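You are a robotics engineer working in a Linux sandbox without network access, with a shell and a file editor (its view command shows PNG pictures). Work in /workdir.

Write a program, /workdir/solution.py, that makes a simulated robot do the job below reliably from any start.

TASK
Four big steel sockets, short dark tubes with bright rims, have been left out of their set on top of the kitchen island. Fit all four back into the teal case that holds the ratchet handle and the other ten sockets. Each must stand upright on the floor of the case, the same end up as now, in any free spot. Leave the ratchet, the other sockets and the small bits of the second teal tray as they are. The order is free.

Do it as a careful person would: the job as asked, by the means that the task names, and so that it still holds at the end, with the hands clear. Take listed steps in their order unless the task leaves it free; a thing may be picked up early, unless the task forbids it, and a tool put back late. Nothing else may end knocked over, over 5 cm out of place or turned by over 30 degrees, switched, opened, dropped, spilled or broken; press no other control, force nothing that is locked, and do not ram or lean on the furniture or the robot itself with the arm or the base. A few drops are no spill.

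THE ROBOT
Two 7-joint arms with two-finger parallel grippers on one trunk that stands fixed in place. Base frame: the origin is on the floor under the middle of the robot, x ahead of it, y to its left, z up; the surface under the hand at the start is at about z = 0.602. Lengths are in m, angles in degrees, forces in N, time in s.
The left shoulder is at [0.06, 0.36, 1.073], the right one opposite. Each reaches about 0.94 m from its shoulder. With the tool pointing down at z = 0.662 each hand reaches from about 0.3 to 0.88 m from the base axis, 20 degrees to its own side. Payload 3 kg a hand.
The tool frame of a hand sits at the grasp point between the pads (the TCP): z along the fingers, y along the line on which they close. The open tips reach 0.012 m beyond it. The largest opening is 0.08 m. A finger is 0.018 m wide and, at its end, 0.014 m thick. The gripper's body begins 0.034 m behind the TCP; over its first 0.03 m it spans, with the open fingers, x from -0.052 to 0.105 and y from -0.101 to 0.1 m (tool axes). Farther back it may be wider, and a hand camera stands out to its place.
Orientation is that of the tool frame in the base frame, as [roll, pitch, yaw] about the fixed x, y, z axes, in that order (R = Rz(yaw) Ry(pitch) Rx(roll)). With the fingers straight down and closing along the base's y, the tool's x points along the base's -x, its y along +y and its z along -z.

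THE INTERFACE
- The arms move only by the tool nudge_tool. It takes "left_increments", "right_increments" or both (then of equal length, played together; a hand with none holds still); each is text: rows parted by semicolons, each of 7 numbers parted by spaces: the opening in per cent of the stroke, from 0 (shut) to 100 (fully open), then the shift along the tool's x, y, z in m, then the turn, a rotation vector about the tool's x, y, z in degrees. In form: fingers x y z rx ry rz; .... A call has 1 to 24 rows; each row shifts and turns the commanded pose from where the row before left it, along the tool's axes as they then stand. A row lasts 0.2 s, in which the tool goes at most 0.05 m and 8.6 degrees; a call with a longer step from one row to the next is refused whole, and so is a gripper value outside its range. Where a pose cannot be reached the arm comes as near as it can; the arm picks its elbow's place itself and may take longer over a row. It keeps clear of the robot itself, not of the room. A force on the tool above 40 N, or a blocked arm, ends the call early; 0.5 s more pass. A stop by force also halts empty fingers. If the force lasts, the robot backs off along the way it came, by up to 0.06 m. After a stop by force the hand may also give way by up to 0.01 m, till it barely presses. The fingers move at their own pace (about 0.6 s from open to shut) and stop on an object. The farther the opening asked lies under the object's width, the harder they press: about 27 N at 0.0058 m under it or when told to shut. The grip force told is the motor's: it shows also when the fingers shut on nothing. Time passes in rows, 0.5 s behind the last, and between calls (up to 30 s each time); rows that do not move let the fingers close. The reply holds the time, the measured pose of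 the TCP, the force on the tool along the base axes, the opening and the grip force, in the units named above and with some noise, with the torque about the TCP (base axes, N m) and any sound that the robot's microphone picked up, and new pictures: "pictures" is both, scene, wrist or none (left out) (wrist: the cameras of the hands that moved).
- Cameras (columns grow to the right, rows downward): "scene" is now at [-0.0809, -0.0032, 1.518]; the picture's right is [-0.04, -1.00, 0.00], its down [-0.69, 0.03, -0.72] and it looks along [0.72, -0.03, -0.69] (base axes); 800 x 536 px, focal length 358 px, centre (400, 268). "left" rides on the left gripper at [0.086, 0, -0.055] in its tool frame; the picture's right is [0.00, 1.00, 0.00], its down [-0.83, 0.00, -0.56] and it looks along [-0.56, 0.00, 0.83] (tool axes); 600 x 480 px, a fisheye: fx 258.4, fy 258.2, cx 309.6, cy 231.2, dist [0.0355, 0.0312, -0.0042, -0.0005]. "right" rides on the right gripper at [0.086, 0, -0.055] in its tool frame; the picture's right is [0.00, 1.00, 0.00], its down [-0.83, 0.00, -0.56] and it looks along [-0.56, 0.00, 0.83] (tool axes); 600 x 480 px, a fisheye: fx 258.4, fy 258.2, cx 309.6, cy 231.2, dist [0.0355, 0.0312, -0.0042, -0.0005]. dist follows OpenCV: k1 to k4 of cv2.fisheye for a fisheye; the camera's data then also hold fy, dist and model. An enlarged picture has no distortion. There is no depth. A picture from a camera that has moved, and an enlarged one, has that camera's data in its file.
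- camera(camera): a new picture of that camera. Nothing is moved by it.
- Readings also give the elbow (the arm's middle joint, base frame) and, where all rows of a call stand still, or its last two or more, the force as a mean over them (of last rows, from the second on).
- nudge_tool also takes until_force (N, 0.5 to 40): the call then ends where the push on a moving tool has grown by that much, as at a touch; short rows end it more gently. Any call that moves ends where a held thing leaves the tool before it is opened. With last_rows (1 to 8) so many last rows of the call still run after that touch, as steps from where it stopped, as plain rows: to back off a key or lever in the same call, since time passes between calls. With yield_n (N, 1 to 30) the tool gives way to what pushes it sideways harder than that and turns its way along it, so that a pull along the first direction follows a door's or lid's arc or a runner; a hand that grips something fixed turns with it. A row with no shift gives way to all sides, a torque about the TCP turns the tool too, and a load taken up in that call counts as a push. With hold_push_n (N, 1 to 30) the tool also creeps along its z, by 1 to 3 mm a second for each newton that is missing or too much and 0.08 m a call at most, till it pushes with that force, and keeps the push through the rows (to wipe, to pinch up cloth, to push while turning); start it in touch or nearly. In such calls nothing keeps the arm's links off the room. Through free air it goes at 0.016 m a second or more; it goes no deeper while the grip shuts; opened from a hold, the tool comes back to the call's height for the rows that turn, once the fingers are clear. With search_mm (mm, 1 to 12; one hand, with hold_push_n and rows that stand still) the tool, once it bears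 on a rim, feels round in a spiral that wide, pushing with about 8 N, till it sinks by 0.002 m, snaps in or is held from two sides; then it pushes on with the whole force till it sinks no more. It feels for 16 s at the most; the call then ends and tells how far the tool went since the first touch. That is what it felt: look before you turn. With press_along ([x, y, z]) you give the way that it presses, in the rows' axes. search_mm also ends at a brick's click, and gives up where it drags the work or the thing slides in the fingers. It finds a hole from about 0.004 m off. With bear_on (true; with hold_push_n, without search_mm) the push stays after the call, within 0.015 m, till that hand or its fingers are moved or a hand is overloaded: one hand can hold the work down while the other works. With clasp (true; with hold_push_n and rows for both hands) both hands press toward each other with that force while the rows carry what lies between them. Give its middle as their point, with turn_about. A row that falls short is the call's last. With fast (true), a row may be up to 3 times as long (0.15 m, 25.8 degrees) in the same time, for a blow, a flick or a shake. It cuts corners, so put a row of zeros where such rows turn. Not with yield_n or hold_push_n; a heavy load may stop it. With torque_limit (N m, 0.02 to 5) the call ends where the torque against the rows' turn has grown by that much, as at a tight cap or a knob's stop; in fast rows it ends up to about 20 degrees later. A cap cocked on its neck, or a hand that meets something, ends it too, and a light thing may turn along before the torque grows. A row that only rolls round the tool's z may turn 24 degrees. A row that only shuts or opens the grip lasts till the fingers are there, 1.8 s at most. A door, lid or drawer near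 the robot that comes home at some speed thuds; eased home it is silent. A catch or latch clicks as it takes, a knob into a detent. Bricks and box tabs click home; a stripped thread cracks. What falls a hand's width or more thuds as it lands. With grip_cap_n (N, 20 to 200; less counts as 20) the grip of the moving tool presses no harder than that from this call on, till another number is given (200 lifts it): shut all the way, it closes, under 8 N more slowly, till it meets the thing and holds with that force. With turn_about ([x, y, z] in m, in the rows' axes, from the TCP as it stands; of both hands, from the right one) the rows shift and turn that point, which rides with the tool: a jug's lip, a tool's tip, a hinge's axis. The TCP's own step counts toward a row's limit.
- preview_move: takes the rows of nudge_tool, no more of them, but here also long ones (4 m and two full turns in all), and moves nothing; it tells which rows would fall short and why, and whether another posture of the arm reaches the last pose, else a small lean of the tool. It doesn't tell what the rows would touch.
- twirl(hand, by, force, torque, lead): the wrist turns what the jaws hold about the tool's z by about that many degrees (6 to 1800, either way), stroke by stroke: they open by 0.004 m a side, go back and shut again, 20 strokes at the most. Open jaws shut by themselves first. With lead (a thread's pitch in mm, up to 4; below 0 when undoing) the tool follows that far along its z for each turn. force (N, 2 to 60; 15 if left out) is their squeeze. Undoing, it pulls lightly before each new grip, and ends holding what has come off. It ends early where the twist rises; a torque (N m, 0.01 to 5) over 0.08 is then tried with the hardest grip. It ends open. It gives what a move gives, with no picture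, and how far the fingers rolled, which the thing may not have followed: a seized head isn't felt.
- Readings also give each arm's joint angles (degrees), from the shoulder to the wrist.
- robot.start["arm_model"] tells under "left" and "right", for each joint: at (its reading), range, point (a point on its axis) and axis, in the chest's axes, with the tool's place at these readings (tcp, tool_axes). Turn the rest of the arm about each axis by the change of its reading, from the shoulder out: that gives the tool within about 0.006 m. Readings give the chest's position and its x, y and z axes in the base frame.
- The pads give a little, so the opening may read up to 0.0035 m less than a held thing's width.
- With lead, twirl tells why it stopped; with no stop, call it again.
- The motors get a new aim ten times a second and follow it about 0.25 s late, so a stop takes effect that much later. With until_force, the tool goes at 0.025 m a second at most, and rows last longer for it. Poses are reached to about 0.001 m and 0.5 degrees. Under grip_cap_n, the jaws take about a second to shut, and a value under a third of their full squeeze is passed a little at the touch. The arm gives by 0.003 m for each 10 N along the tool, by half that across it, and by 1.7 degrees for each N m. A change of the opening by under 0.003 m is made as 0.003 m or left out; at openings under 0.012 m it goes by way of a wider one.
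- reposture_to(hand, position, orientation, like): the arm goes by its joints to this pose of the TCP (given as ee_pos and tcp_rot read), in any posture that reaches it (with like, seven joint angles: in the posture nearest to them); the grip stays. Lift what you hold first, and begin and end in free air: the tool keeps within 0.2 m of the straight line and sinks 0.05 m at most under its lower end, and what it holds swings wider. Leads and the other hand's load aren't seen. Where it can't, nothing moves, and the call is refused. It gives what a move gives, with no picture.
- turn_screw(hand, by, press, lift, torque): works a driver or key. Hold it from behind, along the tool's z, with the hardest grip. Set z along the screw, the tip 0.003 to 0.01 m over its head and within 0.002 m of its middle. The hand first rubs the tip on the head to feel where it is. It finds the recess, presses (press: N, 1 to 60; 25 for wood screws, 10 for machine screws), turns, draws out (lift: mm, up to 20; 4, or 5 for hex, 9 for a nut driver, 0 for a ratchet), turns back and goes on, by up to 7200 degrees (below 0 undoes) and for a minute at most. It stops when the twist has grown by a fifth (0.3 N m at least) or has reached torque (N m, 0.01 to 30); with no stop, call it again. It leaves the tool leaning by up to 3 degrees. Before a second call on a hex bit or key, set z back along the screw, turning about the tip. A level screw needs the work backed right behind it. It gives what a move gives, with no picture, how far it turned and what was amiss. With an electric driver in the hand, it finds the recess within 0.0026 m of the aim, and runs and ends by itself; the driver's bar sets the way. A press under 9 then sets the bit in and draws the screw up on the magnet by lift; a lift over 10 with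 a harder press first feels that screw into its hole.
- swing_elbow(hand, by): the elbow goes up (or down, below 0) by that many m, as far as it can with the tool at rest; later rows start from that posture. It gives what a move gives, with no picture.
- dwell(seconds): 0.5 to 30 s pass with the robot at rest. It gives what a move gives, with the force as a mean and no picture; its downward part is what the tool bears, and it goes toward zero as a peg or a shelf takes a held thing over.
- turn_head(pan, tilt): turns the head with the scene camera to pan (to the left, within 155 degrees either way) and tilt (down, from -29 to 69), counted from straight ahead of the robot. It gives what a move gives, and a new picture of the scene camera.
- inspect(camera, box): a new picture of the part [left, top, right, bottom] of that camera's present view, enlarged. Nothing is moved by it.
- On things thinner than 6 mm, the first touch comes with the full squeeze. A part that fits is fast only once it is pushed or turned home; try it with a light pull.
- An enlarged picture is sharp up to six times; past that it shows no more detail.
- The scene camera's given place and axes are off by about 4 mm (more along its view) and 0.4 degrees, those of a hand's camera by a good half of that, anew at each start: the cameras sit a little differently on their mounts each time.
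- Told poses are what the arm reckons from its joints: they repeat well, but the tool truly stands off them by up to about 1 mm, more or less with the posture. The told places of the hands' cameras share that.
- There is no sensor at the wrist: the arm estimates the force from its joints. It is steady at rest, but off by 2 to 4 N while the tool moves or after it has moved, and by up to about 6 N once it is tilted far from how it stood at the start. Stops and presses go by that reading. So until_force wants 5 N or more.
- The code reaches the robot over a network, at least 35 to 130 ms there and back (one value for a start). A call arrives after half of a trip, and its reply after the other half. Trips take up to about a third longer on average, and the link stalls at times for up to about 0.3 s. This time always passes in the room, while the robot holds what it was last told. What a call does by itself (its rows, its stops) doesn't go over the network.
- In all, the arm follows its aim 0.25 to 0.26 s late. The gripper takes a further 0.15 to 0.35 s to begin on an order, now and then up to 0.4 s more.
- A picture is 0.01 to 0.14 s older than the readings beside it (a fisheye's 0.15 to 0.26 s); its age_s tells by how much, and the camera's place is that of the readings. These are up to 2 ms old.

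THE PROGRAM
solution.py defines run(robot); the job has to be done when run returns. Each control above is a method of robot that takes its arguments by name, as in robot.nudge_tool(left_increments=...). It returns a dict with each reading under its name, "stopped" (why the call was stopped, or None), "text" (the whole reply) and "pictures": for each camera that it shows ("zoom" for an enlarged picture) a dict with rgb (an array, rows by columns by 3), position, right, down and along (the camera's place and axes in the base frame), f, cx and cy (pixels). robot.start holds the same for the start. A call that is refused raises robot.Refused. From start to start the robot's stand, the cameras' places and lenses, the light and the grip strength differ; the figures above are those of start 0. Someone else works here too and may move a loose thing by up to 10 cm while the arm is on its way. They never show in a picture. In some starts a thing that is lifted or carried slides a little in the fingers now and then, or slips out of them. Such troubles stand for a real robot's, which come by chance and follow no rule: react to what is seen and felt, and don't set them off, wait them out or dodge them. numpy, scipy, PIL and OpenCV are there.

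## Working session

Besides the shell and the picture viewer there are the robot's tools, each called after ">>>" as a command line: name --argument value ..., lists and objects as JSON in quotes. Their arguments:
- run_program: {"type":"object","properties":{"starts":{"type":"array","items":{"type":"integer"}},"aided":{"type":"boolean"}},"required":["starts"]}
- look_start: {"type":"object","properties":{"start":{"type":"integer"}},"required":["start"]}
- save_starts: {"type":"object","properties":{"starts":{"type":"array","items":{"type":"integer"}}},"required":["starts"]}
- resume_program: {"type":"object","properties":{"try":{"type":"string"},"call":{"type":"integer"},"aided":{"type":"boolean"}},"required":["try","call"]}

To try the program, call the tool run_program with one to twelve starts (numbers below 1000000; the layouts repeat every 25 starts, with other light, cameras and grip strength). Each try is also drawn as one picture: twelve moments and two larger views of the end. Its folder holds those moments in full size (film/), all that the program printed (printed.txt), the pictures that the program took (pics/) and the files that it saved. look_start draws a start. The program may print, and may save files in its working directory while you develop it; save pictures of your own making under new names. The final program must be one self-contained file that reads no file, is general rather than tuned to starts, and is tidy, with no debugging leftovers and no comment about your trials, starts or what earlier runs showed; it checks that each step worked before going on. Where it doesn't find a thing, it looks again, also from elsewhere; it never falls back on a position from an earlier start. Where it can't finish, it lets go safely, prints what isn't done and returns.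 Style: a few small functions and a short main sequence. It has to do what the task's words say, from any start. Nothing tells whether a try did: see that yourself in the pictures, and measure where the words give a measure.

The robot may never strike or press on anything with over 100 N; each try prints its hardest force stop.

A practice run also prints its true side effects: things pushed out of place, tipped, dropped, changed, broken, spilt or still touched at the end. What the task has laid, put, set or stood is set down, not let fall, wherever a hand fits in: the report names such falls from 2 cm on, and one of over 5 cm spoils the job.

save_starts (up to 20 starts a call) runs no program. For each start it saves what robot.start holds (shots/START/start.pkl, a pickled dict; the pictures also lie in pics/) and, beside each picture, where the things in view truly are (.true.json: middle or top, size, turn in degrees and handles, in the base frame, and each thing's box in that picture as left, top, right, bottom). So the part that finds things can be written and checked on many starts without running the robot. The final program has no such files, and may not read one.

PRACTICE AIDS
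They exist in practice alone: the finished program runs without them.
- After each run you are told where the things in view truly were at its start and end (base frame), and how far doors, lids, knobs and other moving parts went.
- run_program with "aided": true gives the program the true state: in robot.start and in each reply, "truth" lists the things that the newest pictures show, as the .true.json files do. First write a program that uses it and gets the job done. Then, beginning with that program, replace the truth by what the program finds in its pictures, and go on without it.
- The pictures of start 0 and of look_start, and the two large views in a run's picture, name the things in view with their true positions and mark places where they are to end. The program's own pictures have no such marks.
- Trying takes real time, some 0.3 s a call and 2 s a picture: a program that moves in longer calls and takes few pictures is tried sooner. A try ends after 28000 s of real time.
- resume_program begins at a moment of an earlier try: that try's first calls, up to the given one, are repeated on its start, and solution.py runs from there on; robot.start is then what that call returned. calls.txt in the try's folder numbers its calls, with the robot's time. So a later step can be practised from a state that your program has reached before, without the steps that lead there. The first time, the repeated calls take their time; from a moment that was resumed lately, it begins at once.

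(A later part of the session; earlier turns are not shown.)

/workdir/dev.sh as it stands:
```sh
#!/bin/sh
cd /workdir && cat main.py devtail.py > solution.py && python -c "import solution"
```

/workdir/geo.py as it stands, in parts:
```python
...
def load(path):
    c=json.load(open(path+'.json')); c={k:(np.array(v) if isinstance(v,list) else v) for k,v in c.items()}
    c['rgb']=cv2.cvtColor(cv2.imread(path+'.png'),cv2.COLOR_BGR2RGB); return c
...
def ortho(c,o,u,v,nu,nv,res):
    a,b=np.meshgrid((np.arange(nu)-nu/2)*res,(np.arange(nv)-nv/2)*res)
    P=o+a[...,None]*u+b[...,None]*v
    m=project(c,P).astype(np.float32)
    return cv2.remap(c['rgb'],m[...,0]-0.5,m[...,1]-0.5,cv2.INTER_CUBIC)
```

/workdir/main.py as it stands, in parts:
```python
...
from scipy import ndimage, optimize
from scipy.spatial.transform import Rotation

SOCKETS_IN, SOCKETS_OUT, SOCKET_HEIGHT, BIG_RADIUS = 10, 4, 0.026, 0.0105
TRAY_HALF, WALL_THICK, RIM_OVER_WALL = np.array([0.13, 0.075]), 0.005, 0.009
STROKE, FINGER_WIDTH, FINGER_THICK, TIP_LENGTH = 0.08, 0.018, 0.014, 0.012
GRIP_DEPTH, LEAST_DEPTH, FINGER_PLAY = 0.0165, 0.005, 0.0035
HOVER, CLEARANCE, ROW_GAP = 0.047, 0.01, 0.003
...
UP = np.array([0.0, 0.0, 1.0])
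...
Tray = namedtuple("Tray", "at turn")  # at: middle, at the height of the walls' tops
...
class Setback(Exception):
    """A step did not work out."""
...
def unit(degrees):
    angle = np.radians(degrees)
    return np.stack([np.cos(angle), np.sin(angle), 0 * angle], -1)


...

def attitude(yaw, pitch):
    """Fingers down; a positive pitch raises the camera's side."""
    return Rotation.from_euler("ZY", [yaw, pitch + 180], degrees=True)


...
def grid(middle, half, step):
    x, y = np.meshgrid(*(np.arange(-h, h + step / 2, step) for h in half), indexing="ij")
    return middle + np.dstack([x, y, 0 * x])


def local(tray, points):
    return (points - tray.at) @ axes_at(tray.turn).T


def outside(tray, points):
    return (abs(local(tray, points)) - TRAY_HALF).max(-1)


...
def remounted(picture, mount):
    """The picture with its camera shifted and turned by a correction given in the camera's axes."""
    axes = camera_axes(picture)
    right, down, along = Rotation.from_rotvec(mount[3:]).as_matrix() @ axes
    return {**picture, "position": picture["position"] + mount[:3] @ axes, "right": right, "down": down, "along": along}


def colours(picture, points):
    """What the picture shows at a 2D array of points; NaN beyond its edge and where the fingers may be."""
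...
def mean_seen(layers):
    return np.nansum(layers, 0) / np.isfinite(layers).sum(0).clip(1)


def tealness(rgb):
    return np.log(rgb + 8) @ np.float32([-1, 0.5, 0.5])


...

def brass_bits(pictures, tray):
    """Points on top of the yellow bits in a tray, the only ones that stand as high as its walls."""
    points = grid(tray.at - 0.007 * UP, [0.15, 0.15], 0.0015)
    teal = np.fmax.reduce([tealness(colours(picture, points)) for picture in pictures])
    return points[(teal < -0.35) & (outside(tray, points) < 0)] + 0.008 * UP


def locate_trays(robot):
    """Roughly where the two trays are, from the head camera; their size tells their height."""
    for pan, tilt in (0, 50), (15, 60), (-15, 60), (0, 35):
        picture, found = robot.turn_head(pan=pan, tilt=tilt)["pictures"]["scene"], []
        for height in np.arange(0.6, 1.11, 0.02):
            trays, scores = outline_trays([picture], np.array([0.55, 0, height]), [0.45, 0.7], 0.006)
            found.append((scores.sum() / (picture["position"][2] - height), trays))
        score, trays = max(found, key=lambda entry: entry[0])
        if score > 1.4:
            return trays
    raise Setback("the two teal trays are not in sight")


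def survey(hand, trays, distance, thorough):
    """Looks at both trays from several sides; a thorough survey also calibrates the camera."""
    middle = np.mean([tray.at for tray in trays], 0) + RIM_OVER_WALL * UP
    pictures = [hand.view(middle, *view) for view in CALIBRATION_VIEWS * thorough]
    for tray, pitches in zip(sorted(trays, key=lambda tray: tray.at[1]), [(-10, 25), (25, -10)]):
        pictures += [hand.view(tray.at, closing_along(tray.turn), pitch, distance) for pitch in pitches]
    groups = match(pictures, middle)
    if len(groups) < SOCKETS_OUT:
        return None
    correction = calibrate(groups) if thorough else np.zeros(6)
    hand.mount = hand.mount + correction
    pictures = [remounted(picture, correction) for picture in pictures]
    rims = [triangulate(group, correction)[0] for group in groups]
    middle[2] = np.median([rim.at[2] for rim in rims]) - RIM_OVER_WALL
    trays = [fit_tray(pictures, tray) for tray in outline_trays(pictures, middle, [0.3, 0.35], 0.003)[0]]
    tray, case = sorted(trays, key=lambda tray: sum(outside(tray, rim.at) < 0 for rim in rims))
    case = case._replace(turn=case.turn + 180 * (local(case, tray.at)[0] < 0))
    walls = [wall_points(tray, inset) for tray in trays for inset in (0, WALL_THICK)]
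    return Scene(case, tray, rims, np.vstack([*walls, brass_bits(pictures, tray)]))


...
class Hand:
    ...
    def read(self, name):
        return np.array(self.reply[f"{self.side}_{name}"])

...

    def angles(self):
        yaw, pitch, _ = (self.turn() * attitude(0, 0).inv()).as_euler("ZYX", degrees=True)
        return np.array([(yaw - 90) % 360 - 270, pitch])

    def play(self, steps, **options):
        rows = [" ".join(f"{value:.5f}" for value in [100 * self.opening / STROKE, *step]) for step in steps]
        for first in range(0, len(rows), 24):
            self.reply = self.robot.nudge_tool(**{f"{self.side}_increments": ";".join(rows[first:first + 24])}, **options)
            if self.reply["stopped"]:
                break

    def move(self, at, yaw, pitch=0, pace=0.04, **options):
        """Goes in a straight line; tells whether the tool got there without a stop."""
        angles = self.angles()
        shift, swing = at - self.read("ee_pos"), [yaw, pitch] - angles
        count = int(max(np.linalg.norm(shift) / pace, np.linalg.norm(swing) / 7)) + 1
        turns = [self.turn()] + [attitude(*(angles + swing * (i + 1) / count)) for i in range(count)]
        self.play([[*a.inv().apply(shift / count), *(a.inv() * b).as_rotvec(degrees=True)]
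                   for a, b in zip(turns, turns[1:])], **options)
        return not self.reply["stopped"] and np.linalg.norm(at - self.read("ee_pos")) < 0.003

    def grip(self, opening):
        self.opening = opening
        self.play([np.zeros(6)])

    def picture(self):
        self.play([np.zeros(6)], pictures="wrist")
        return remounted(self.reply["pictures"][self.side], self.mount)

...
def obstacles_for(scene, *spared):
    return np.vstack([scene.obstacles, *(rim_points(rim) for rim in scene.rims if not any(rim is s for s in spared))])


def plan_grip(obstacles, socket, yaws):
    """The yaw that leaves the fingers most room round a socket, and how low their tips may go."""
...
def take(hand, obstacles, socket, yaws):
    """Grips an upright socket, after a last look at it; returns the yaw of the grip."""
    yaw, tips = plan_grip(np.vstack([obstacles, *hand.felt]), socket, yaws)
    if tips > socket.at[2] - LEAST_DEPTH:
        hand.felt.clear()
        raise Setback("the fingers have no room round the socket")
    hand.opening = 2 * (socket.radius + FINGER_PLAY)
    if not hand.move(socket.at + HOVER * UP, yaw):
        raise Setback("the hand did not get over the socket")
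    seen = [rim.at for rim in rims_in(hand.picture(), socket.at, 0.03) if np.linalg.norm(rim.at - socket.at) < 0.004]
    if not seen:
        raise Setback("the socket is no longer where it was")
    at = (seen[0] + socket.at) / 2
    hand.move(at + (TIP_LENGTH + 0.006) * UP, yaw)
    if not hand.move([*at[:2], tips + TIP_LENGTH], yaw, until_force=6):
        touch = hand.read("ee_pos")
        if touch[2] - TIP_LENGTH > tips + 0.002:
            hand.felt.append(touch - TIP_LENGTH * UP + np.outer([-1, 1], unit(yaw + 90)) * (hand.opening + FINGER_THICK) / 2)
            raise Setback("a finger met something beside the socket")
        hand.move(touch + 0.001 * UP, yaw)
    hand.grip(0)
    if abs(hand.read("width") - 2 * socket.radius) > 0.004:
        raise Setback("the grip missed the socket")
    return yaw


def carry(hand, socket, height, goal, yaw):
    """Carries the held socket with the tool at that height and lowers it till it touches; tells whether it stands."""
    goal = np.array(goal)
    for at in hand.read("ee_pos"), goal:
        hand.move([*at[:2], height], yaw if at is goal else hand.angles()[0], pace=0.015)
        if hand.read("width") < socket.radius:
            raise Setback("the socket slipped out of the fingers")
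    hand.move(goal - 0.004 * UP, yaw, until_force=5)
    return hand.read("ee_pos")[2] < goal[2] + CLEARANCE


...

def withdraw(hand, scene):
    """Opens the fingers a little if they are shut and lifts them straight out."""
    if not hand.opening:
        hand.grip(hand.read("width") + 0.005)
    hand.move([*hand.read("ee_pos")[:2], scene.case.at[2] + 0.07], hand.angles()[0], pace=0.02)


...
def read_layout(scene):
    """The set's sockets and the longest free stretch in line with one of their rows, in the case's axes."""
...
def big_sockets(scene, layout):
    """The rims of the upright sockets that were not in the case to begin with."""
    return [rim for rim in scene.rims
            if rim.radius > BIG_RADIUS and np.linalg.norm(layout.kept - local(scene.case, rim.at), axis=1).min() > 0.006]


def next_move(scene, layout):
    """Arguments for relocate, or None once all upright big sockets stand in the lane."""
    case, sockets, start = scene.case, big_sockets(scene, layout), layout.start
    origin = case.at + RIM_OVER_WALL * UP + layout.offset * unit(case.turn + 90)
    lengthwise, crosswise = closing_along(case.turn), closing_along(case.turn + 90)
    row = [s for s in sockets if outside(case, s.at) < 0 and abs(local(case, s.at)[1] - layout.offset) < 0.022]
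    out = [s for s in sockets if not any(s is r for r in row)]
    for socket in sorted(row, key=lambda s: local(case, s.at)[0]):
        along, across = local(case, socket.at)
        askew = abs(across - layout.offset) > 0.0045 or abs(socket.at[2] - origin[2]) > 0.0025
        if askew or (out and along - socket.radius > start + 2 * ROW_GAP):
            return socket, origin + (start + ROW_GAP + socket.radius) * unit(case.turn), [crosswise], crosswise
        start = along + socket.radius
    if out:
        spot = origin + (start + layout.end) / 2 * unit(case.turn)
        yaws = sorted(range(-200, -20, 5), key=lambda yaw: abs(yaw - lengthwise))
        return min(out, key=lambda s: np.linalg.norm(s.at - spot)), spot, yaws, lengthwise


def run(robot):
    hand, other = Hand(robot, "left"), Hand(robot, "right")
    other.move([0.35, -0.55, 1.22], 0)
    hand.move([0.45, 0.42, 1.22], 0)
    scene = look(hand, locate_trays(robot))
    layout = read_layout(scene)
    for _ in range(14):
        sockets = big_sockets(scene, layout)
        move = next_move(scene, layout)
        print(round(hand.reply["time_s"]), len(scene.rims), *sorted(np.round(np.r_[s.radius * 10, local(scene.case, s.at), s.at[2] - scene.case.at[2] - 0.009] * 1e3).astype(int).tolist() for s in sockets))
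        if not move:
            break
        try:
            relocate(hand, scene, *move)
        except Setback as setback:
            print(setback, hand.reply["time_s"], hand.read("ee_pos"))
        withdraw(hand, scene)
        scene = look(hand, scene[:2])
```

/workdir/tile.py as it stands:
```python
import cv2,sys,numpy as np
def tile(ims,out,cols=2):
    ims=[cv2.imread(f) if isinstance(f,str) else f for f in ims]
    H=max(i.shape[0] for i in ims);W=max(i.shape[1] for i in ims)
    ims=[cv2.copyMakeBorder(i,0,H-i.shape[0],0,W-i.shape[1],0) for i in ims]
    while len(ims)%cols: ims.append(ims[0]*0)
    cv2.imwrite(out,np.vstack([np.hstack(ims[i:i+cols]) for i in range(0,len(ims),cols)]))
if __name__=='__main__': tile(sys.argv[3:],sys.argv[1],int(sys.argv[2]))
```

View /workdir/a.png

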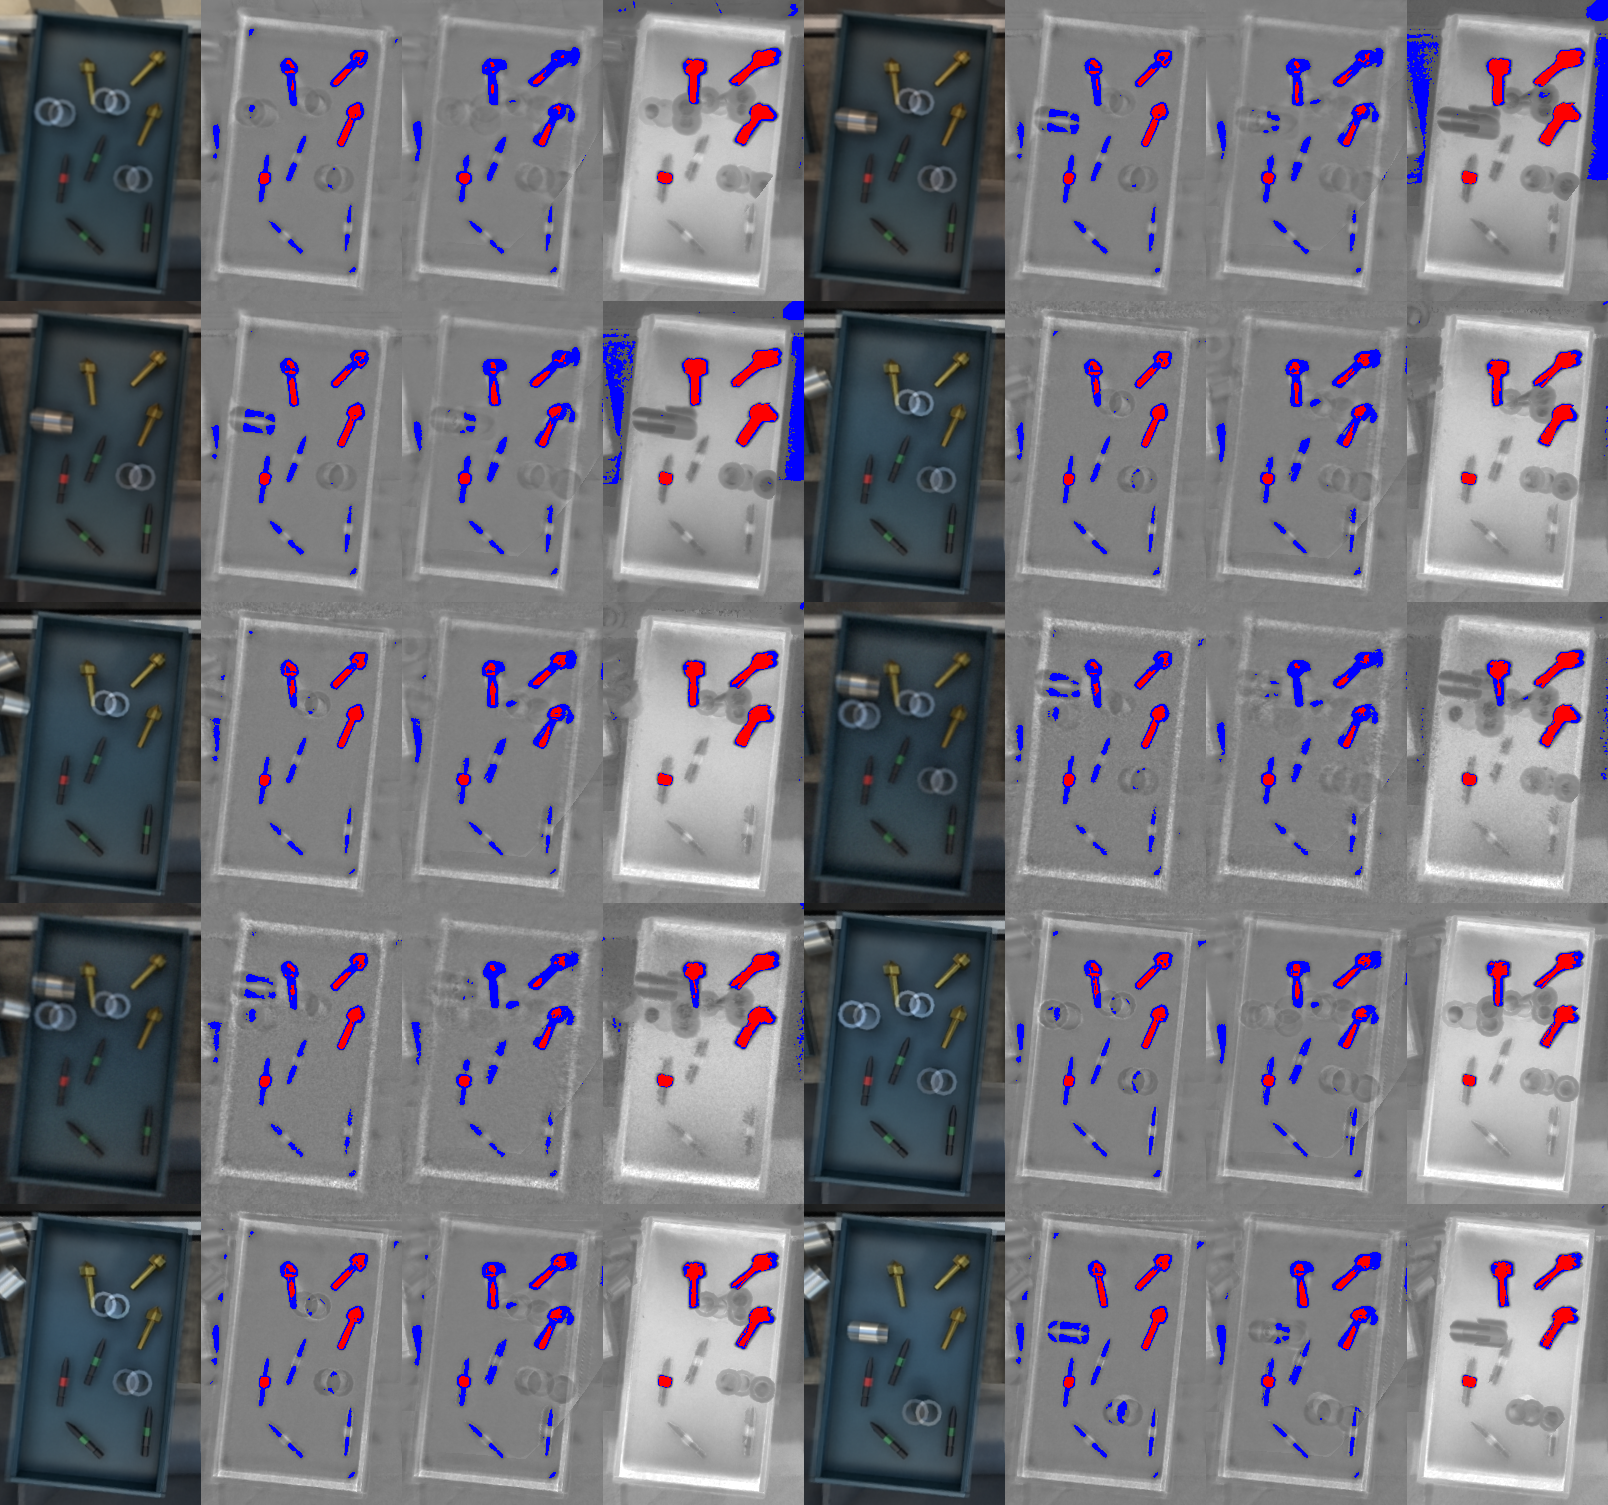

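```bash
cd /workdir && python - <<'E'
s=open('main.py').read()
def swap(start,end,new):
    global s
    a=s.index(start);b=s.index(end,a);s=s[:a]+new+s[b:]
swap('def brass_bits','def locate_trays','''def bits_in(pictures, tray):
    """Points on top of the bits in a tray; the brightly coloured ones stand as high as its walls."""
    points = grid(tray.at - 0.009 * UP, [0.15, 0.15], 0.0015)
    nearest = sorted(pictures, key=lambda picture: np.linalg.norm(picture["position"] - tray.at))[:2]
    teal = mean_seen([tealness(colours(picture, points)) for picture in nearest])
    lack = (ndimage.median_filter(teal, 17) - teal) * (outside(tray, points) < -2 * WALL_THICK)
    bits = lack > 0.13
    points[ndimage.binary_propagation(lack > 0.45, mask=bits)] += 0.009 * UP
    return points[bits]


''')
s=s.replace("brass_bits(pictures, tray)","bits_in(pictures, tray)")
s=s.replace('''def attitude(yaw, pitch):
    """Fingers down; a positive pitch raises the camera's side."""
    return Rotation.from_euler("ZY", [yaw, pitch + 180], degrees=True)
''','''def attitude(yaw, pitch, roll=0):
    """Fingers down; a positive pitch raises the camera's side."""
    return Rotation.from_euler("ZYX", [yaw, pitch + 180, -roll], degrees=True)
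''')
swap('    def angles(self):','    def play','''    def angles(self):
        yaw, pitch, roll = (self.turn() * attitude(0, 0).inv()).as_euler("ZYX", degrees=True)
        return np.array([(yaw - 90) % 360 - 270, pitch, roll])

''')
swap('    def move(self','    def grip','''    def follow(self, path, yaw, pitch, **options):
        """One row for each waypoint, turning evenly on the way; tells whether the tool got there without a stop."""
        turns = [attitude(*angles) for angles in np.linspace(self.angles(), [yaw, pitch, 0], len(path) + 1)]
        shifts = np.diff([self.read("ee_pos"), *path], axis=0)
        self.play([[*a.inv().apply(shift), *(a.inv() * b).as_rotvec(degrees=True)]
                   for a, b, shift in zip(turns, turns[1:], shifts)], **options)
        return not self.reply["stopped"] and np.linalg.norm(path[-1] - self.read("ee_pos")) < 0.003

    def move(self, at, yaw, pitch=0, via=(), pace=0.04, **options):
        """Goes straight, or by way of the points given, at most pace metres a row."""
        corners = np.array([self.read("ee_pos"), *via, at])
        reached = np.r_[0, np.linalg.norm(np.diff(corners, axis=0), axis=1).cumsum()]
        rows = int(max(reached[-1] / pace, np.linalg.norm(self.angles() - [yaw, pitch, 0]) / 6)) + 1
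        stations = np.linspace(0, reached[-1], rows + 1)[1:]
        return self.follow(np.transpose([np.interp(stations, reached, c) for c in corners.T]), yaw, pitch, **options)

    def feel(self, at, yaw, pitch=0):
        """Goes slowly and stops at a touch."""
        return self.move(at, yaw, pitch, pace=0.0025, until_force=6)

''')
s=s.replace("if not hand.move([*at[:2], tips + TIP_LENGTH], yaw, until_force=6):","if not hand.feel([*at[:2], tips + TIP_LENGTH], yaw):")
swap('def carry(','def withdraw','''def route(obstacles, socket, spot):
    """Waypoints from a socket to a spot that pass over as few things as they can."""
    line = np.linspace(socket.at, spot, int(np.linalg.norm(spot - socket.at) / 0.01) + 2)
    offsets, aside = np.arange(-16, 17), np.cross(UP, spot - socket.at)
    places = line[1:, None] + offsets[:, None] * aside * 0.003 / np.linalg.norm(aside)
    gaps = KDTree(obstacles[:, :2]).query(places[..., :2])[0] - socket.radius
    jumps = abs(offsets - offsets[:, None])
    lengths = np.where(jumps < 5, np.hypot(1, 0.3 * jumps), np.inf)
    costs, ways = np.where(offsets, np.inf, 0), [[socket.at]] * len(offsets)
    for row, risks in zip(places, np.interp(gaps, [-0.004, 0.003], [5, 1])):
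        totals = costs + lengths * risks[:, None]
        costs, ways = totals.min(1), [[*ways[before], place] for before, place in zip(totals.argmin(1), row)]
    return np.array(ways[len(offsets) // 2])


def carry(hand, path, height, yaw):
    """Lifts the tool to a height, follows the path and lowers it till the socket touches; tells whether that was at the path's end."""
    held, above = hand.read("width"), [[*at[:2], height] for at in path]
    for via, turn in ([], hand.angles()[0]), (above[:-1], yaw):
        hand.move(above[len(via)], turn, via=via, pace=0.02)
        if hand.read("width") < held / 2:
            raise Setback("the socket slipped out of the fingers")
    hand.feel(path[-1] - 0.004 * UP, yaw)
    return hand.read("ee_pos")[2] < path[-1][2] + GRIP_DEPTH - 0.001


def relocate(hand, scene, socket, spot, yaws, yaw):
    """Stands a socket with its rim at spot; where something is in the way there, it is put back."""
    obstacles = obstacles_for(scene, socket)
    first_yaw = take(hand, obstacles, socket, yaws)
    path, grip = route(obstacles, socket, spot), hand.read("ee_pos") - socket.at
    under = KDTree(path[:, :2]).query(obstacles[:, :2])[0] < socket.radius + 0.001
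    height = max(obstacles[under, 2].max(initial=0) + CLEARANCE + SOCKET_HEIGHT, path[:, 2].max() + 0.003) + grip[2]
    if not carry(hand, path + grip, height, yaw):
        carry(hand, path[::-1] + grip, height, first_yaw)
    hand.grip(2 * socket.radius + 0.004)


''')
s=s.replace("from scipy.spatial.transform","from scipy.spatial import KDTree\nfrom scipy.spatial.transform")
s=s.replace("0.0165, 0.005, 0.0035","0.016, 0.005, 0.0035")
open('main.py','w').write(s)
E
cat > t9.py <<'E'
import main as S,geo,glob,cv2,numpy as np,sys
from tile import tile
from scipy.spatial.transform import Rotation
a=S.attitude(30,20,10);print((a*S.attitude(0,0).inv()).as_euler('ZYX',degrees=True))
class H:
    def __init__(s,run): s.f=sorted(glob.glob(f'runs/{run}/pics/*_left.png'))[1:];s.mount=np.zeros(6)
    def view(s,*a): return S.remounted(geo.load(s.f.pop(0)[:-4]),s.mount)
ims=[]
for run,off in (('009_start112',[0,0,0]),('009_start111',[.1,-.05,0])):
    h=H(run);p=geo.load(h.f[0][:-4])
    sc=S.survey(h,[S.Tray(np.array([.4,-.097,.94])+off,102),S.Tray(np.array([.445,.138,.94])+off,174)],0.15,True)
    lay=S.read_layout(sc);o=np.array([.41,.05,.93])+off;res=0.0005
    im=geo.ortho(S.remounted(p,h.mount),o,np.array([0,-1.,0]),np.array([-1.,0,0]),800,640,res)[...,::-1].copy()
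    px=lambda P:np.int32(np.c_[400-(P[:,1]-o[1])/res,320-(P[:,0]-o[0])/res])
    for q,z in zip(px(sc.obstacles),sc.obstacles[:,2]): cv2.circle(im,q,1,(0,0,255) if z>.935 else (255,0,0))
    big=S.big_sockets(sc,lay);rest=list(sc.rims);start=lay.start
    org=sc.case.at+0.009*S.UP+lay.offset*S.unit(sc.case.turn+90)
    while big:
        spot=org+(start+lay.end)/2*S.unit(sc.case.turn);s=min(big,key=lambda s:np.linalg.norm(s.at-spot))
        ob=S.obstacles_for(sc._replace(rims=rest),s);path=S.route(ob,s,spot)
        print(S.plan_grip(ob,s,sorted(range(-200,-20,5),key=lambda y:abs(y+168))))
        cv2.polylines(im,[px(path)],False,(0,255,0),1)
        big=[b for b in big if b is not s];rest=[b for b in rest if b is not s];start+=2*s.radius+0.003
    ims.append(im)
tile(ims,'a.png',2)
E
python t9.py
```

```text
[30. 20. 10.]
(-95, np.float64(0.9322388802153588))
(-100, np.float64(0.932172081935897))
(-95, np.float64(0.9322252628418897))
(-65, np.float64(0.9320750908655572))
(-95, np.float64(0.9322949344626579))
(-105, np.float64(0.9322762564276658))
(-95, np.float64(0.932328633105066))
(-65, np.float64(0.9324838540945127))
```

View /workdir/a.png

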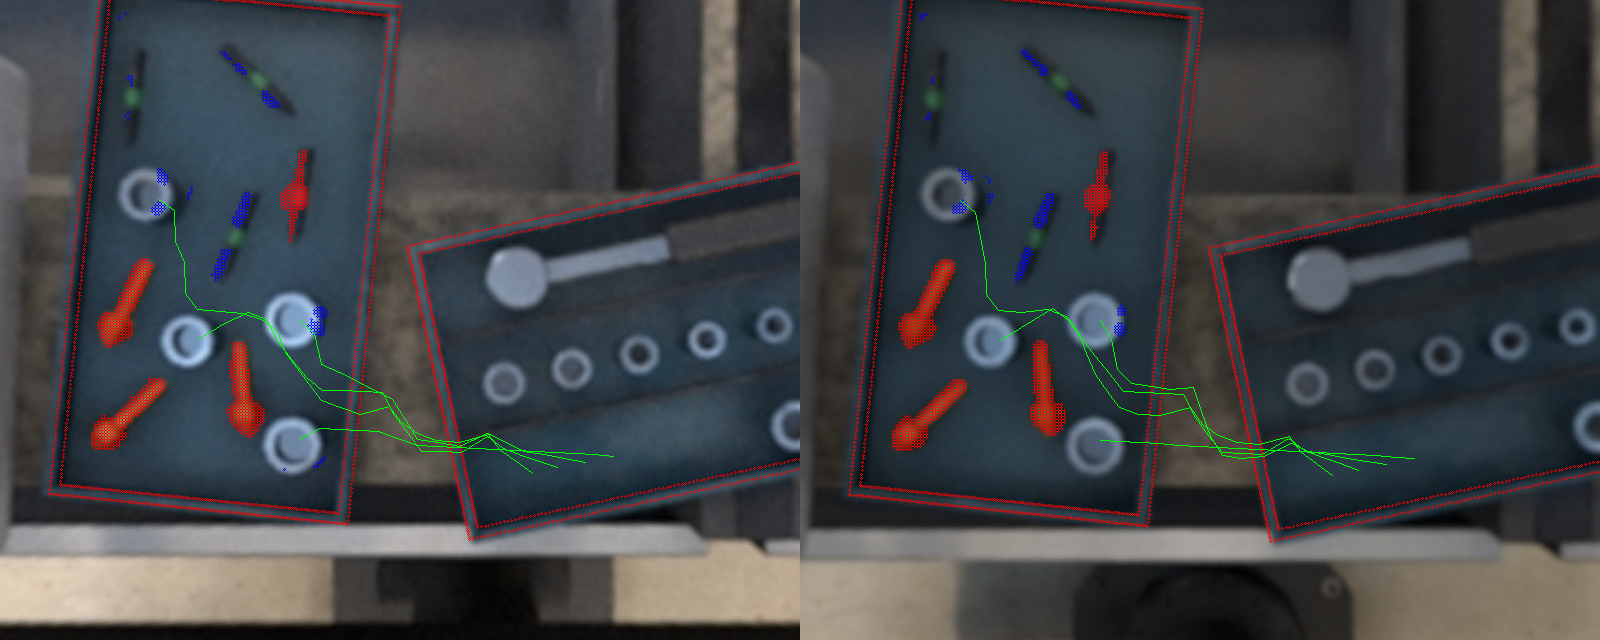

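```bash
cd /workdir && python - <<'E'
s=open('main.py').read()
def swap(start,end,new):
    global s
    a=s.index(start);b=s.index(end,a);s=s[:a]+new+s[b:]
swap('    places = line[1:, None]','def carry','''    places = line[:, None] + offsets[:, None] * aside * 0.003 / np.linalg.norm(aside)
    gaps = KDTree(obstacles[:, :2]).query(places[..., :2])[0] - socket.radius
    risks, jumps = np.interp(gaps, [-0.004, 0.003], [4, 1]), abs(offsets - offsets[:, None])
    lengths = np.where(jumps < 5, np.hypot(1, 0.3 * jumps), np.inf)
    costs, ways = np.where(offsets, np.inf, 0), [[socket.at]] * len(offsets)
    for row, behind, ahead in zip(places[1:], risks, risks[1:]):
        totals = costs + lengths * (behind + ahead[:, None])
        costs, ways = totals.min(1), [[*ways[before], place] for before, place in zip(totals.argmin(1), row)]
    return np.array(ways[len(offsets) // 2])


''')
s=s.replace('''    middle[2] = np.median([rim.at[2] for rim in rims]) - RIM_OVER_WALL
''','''    level = np.median([rim.at[2] for rim in rims])
    for rim in rims:
        if abs(rim.at[2] - level) < 0.0025:
            rim.at[2] = level
    middle[2] = level - RIM_OVER_WALL
''')
s=s.replace("abs(socket.at[2] - origin[2]) > 0.0025","abs(socket.at[2] - origin[2]) > 0.002")
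s=s.replace('''        print(round(hand.reply["time_s"]), len(scene.rims), *sorted(np.round(np.r_[s.radius * 10, local(scene.case, s.at), s.at[2] - scene.case.at[2] - 0.009] * 1e3).astype(int).tolist() for s in sockets))
''','''        print(round(hand.reply["time_s"]), len(scene.rims), *sorted(np.round(np.r_[s.radius * 10, local(scene.case, s.at), s.at[2] - scene.case.at[2] - 0.009] * 1e3).astype(int).tolist() for s in sockets), file=open("plan.txt", "a"))
''')
s=s.replace('print(setback, hand.reply["time_s"], hand.read("ee_pos"))','print(setback, hand.reply["time_s"], hand.read("ee_pos"), "tray", round(outside(scene.tray, hand.read("ee_pos")) * 1e3), "case", round(outside(scene.case, hand.read("ee_pos")) * 1e3))')
open('main.py','w').write(s)
E
./dev.sh && python t9.py >/dev/null
```

```text
(no output)
```

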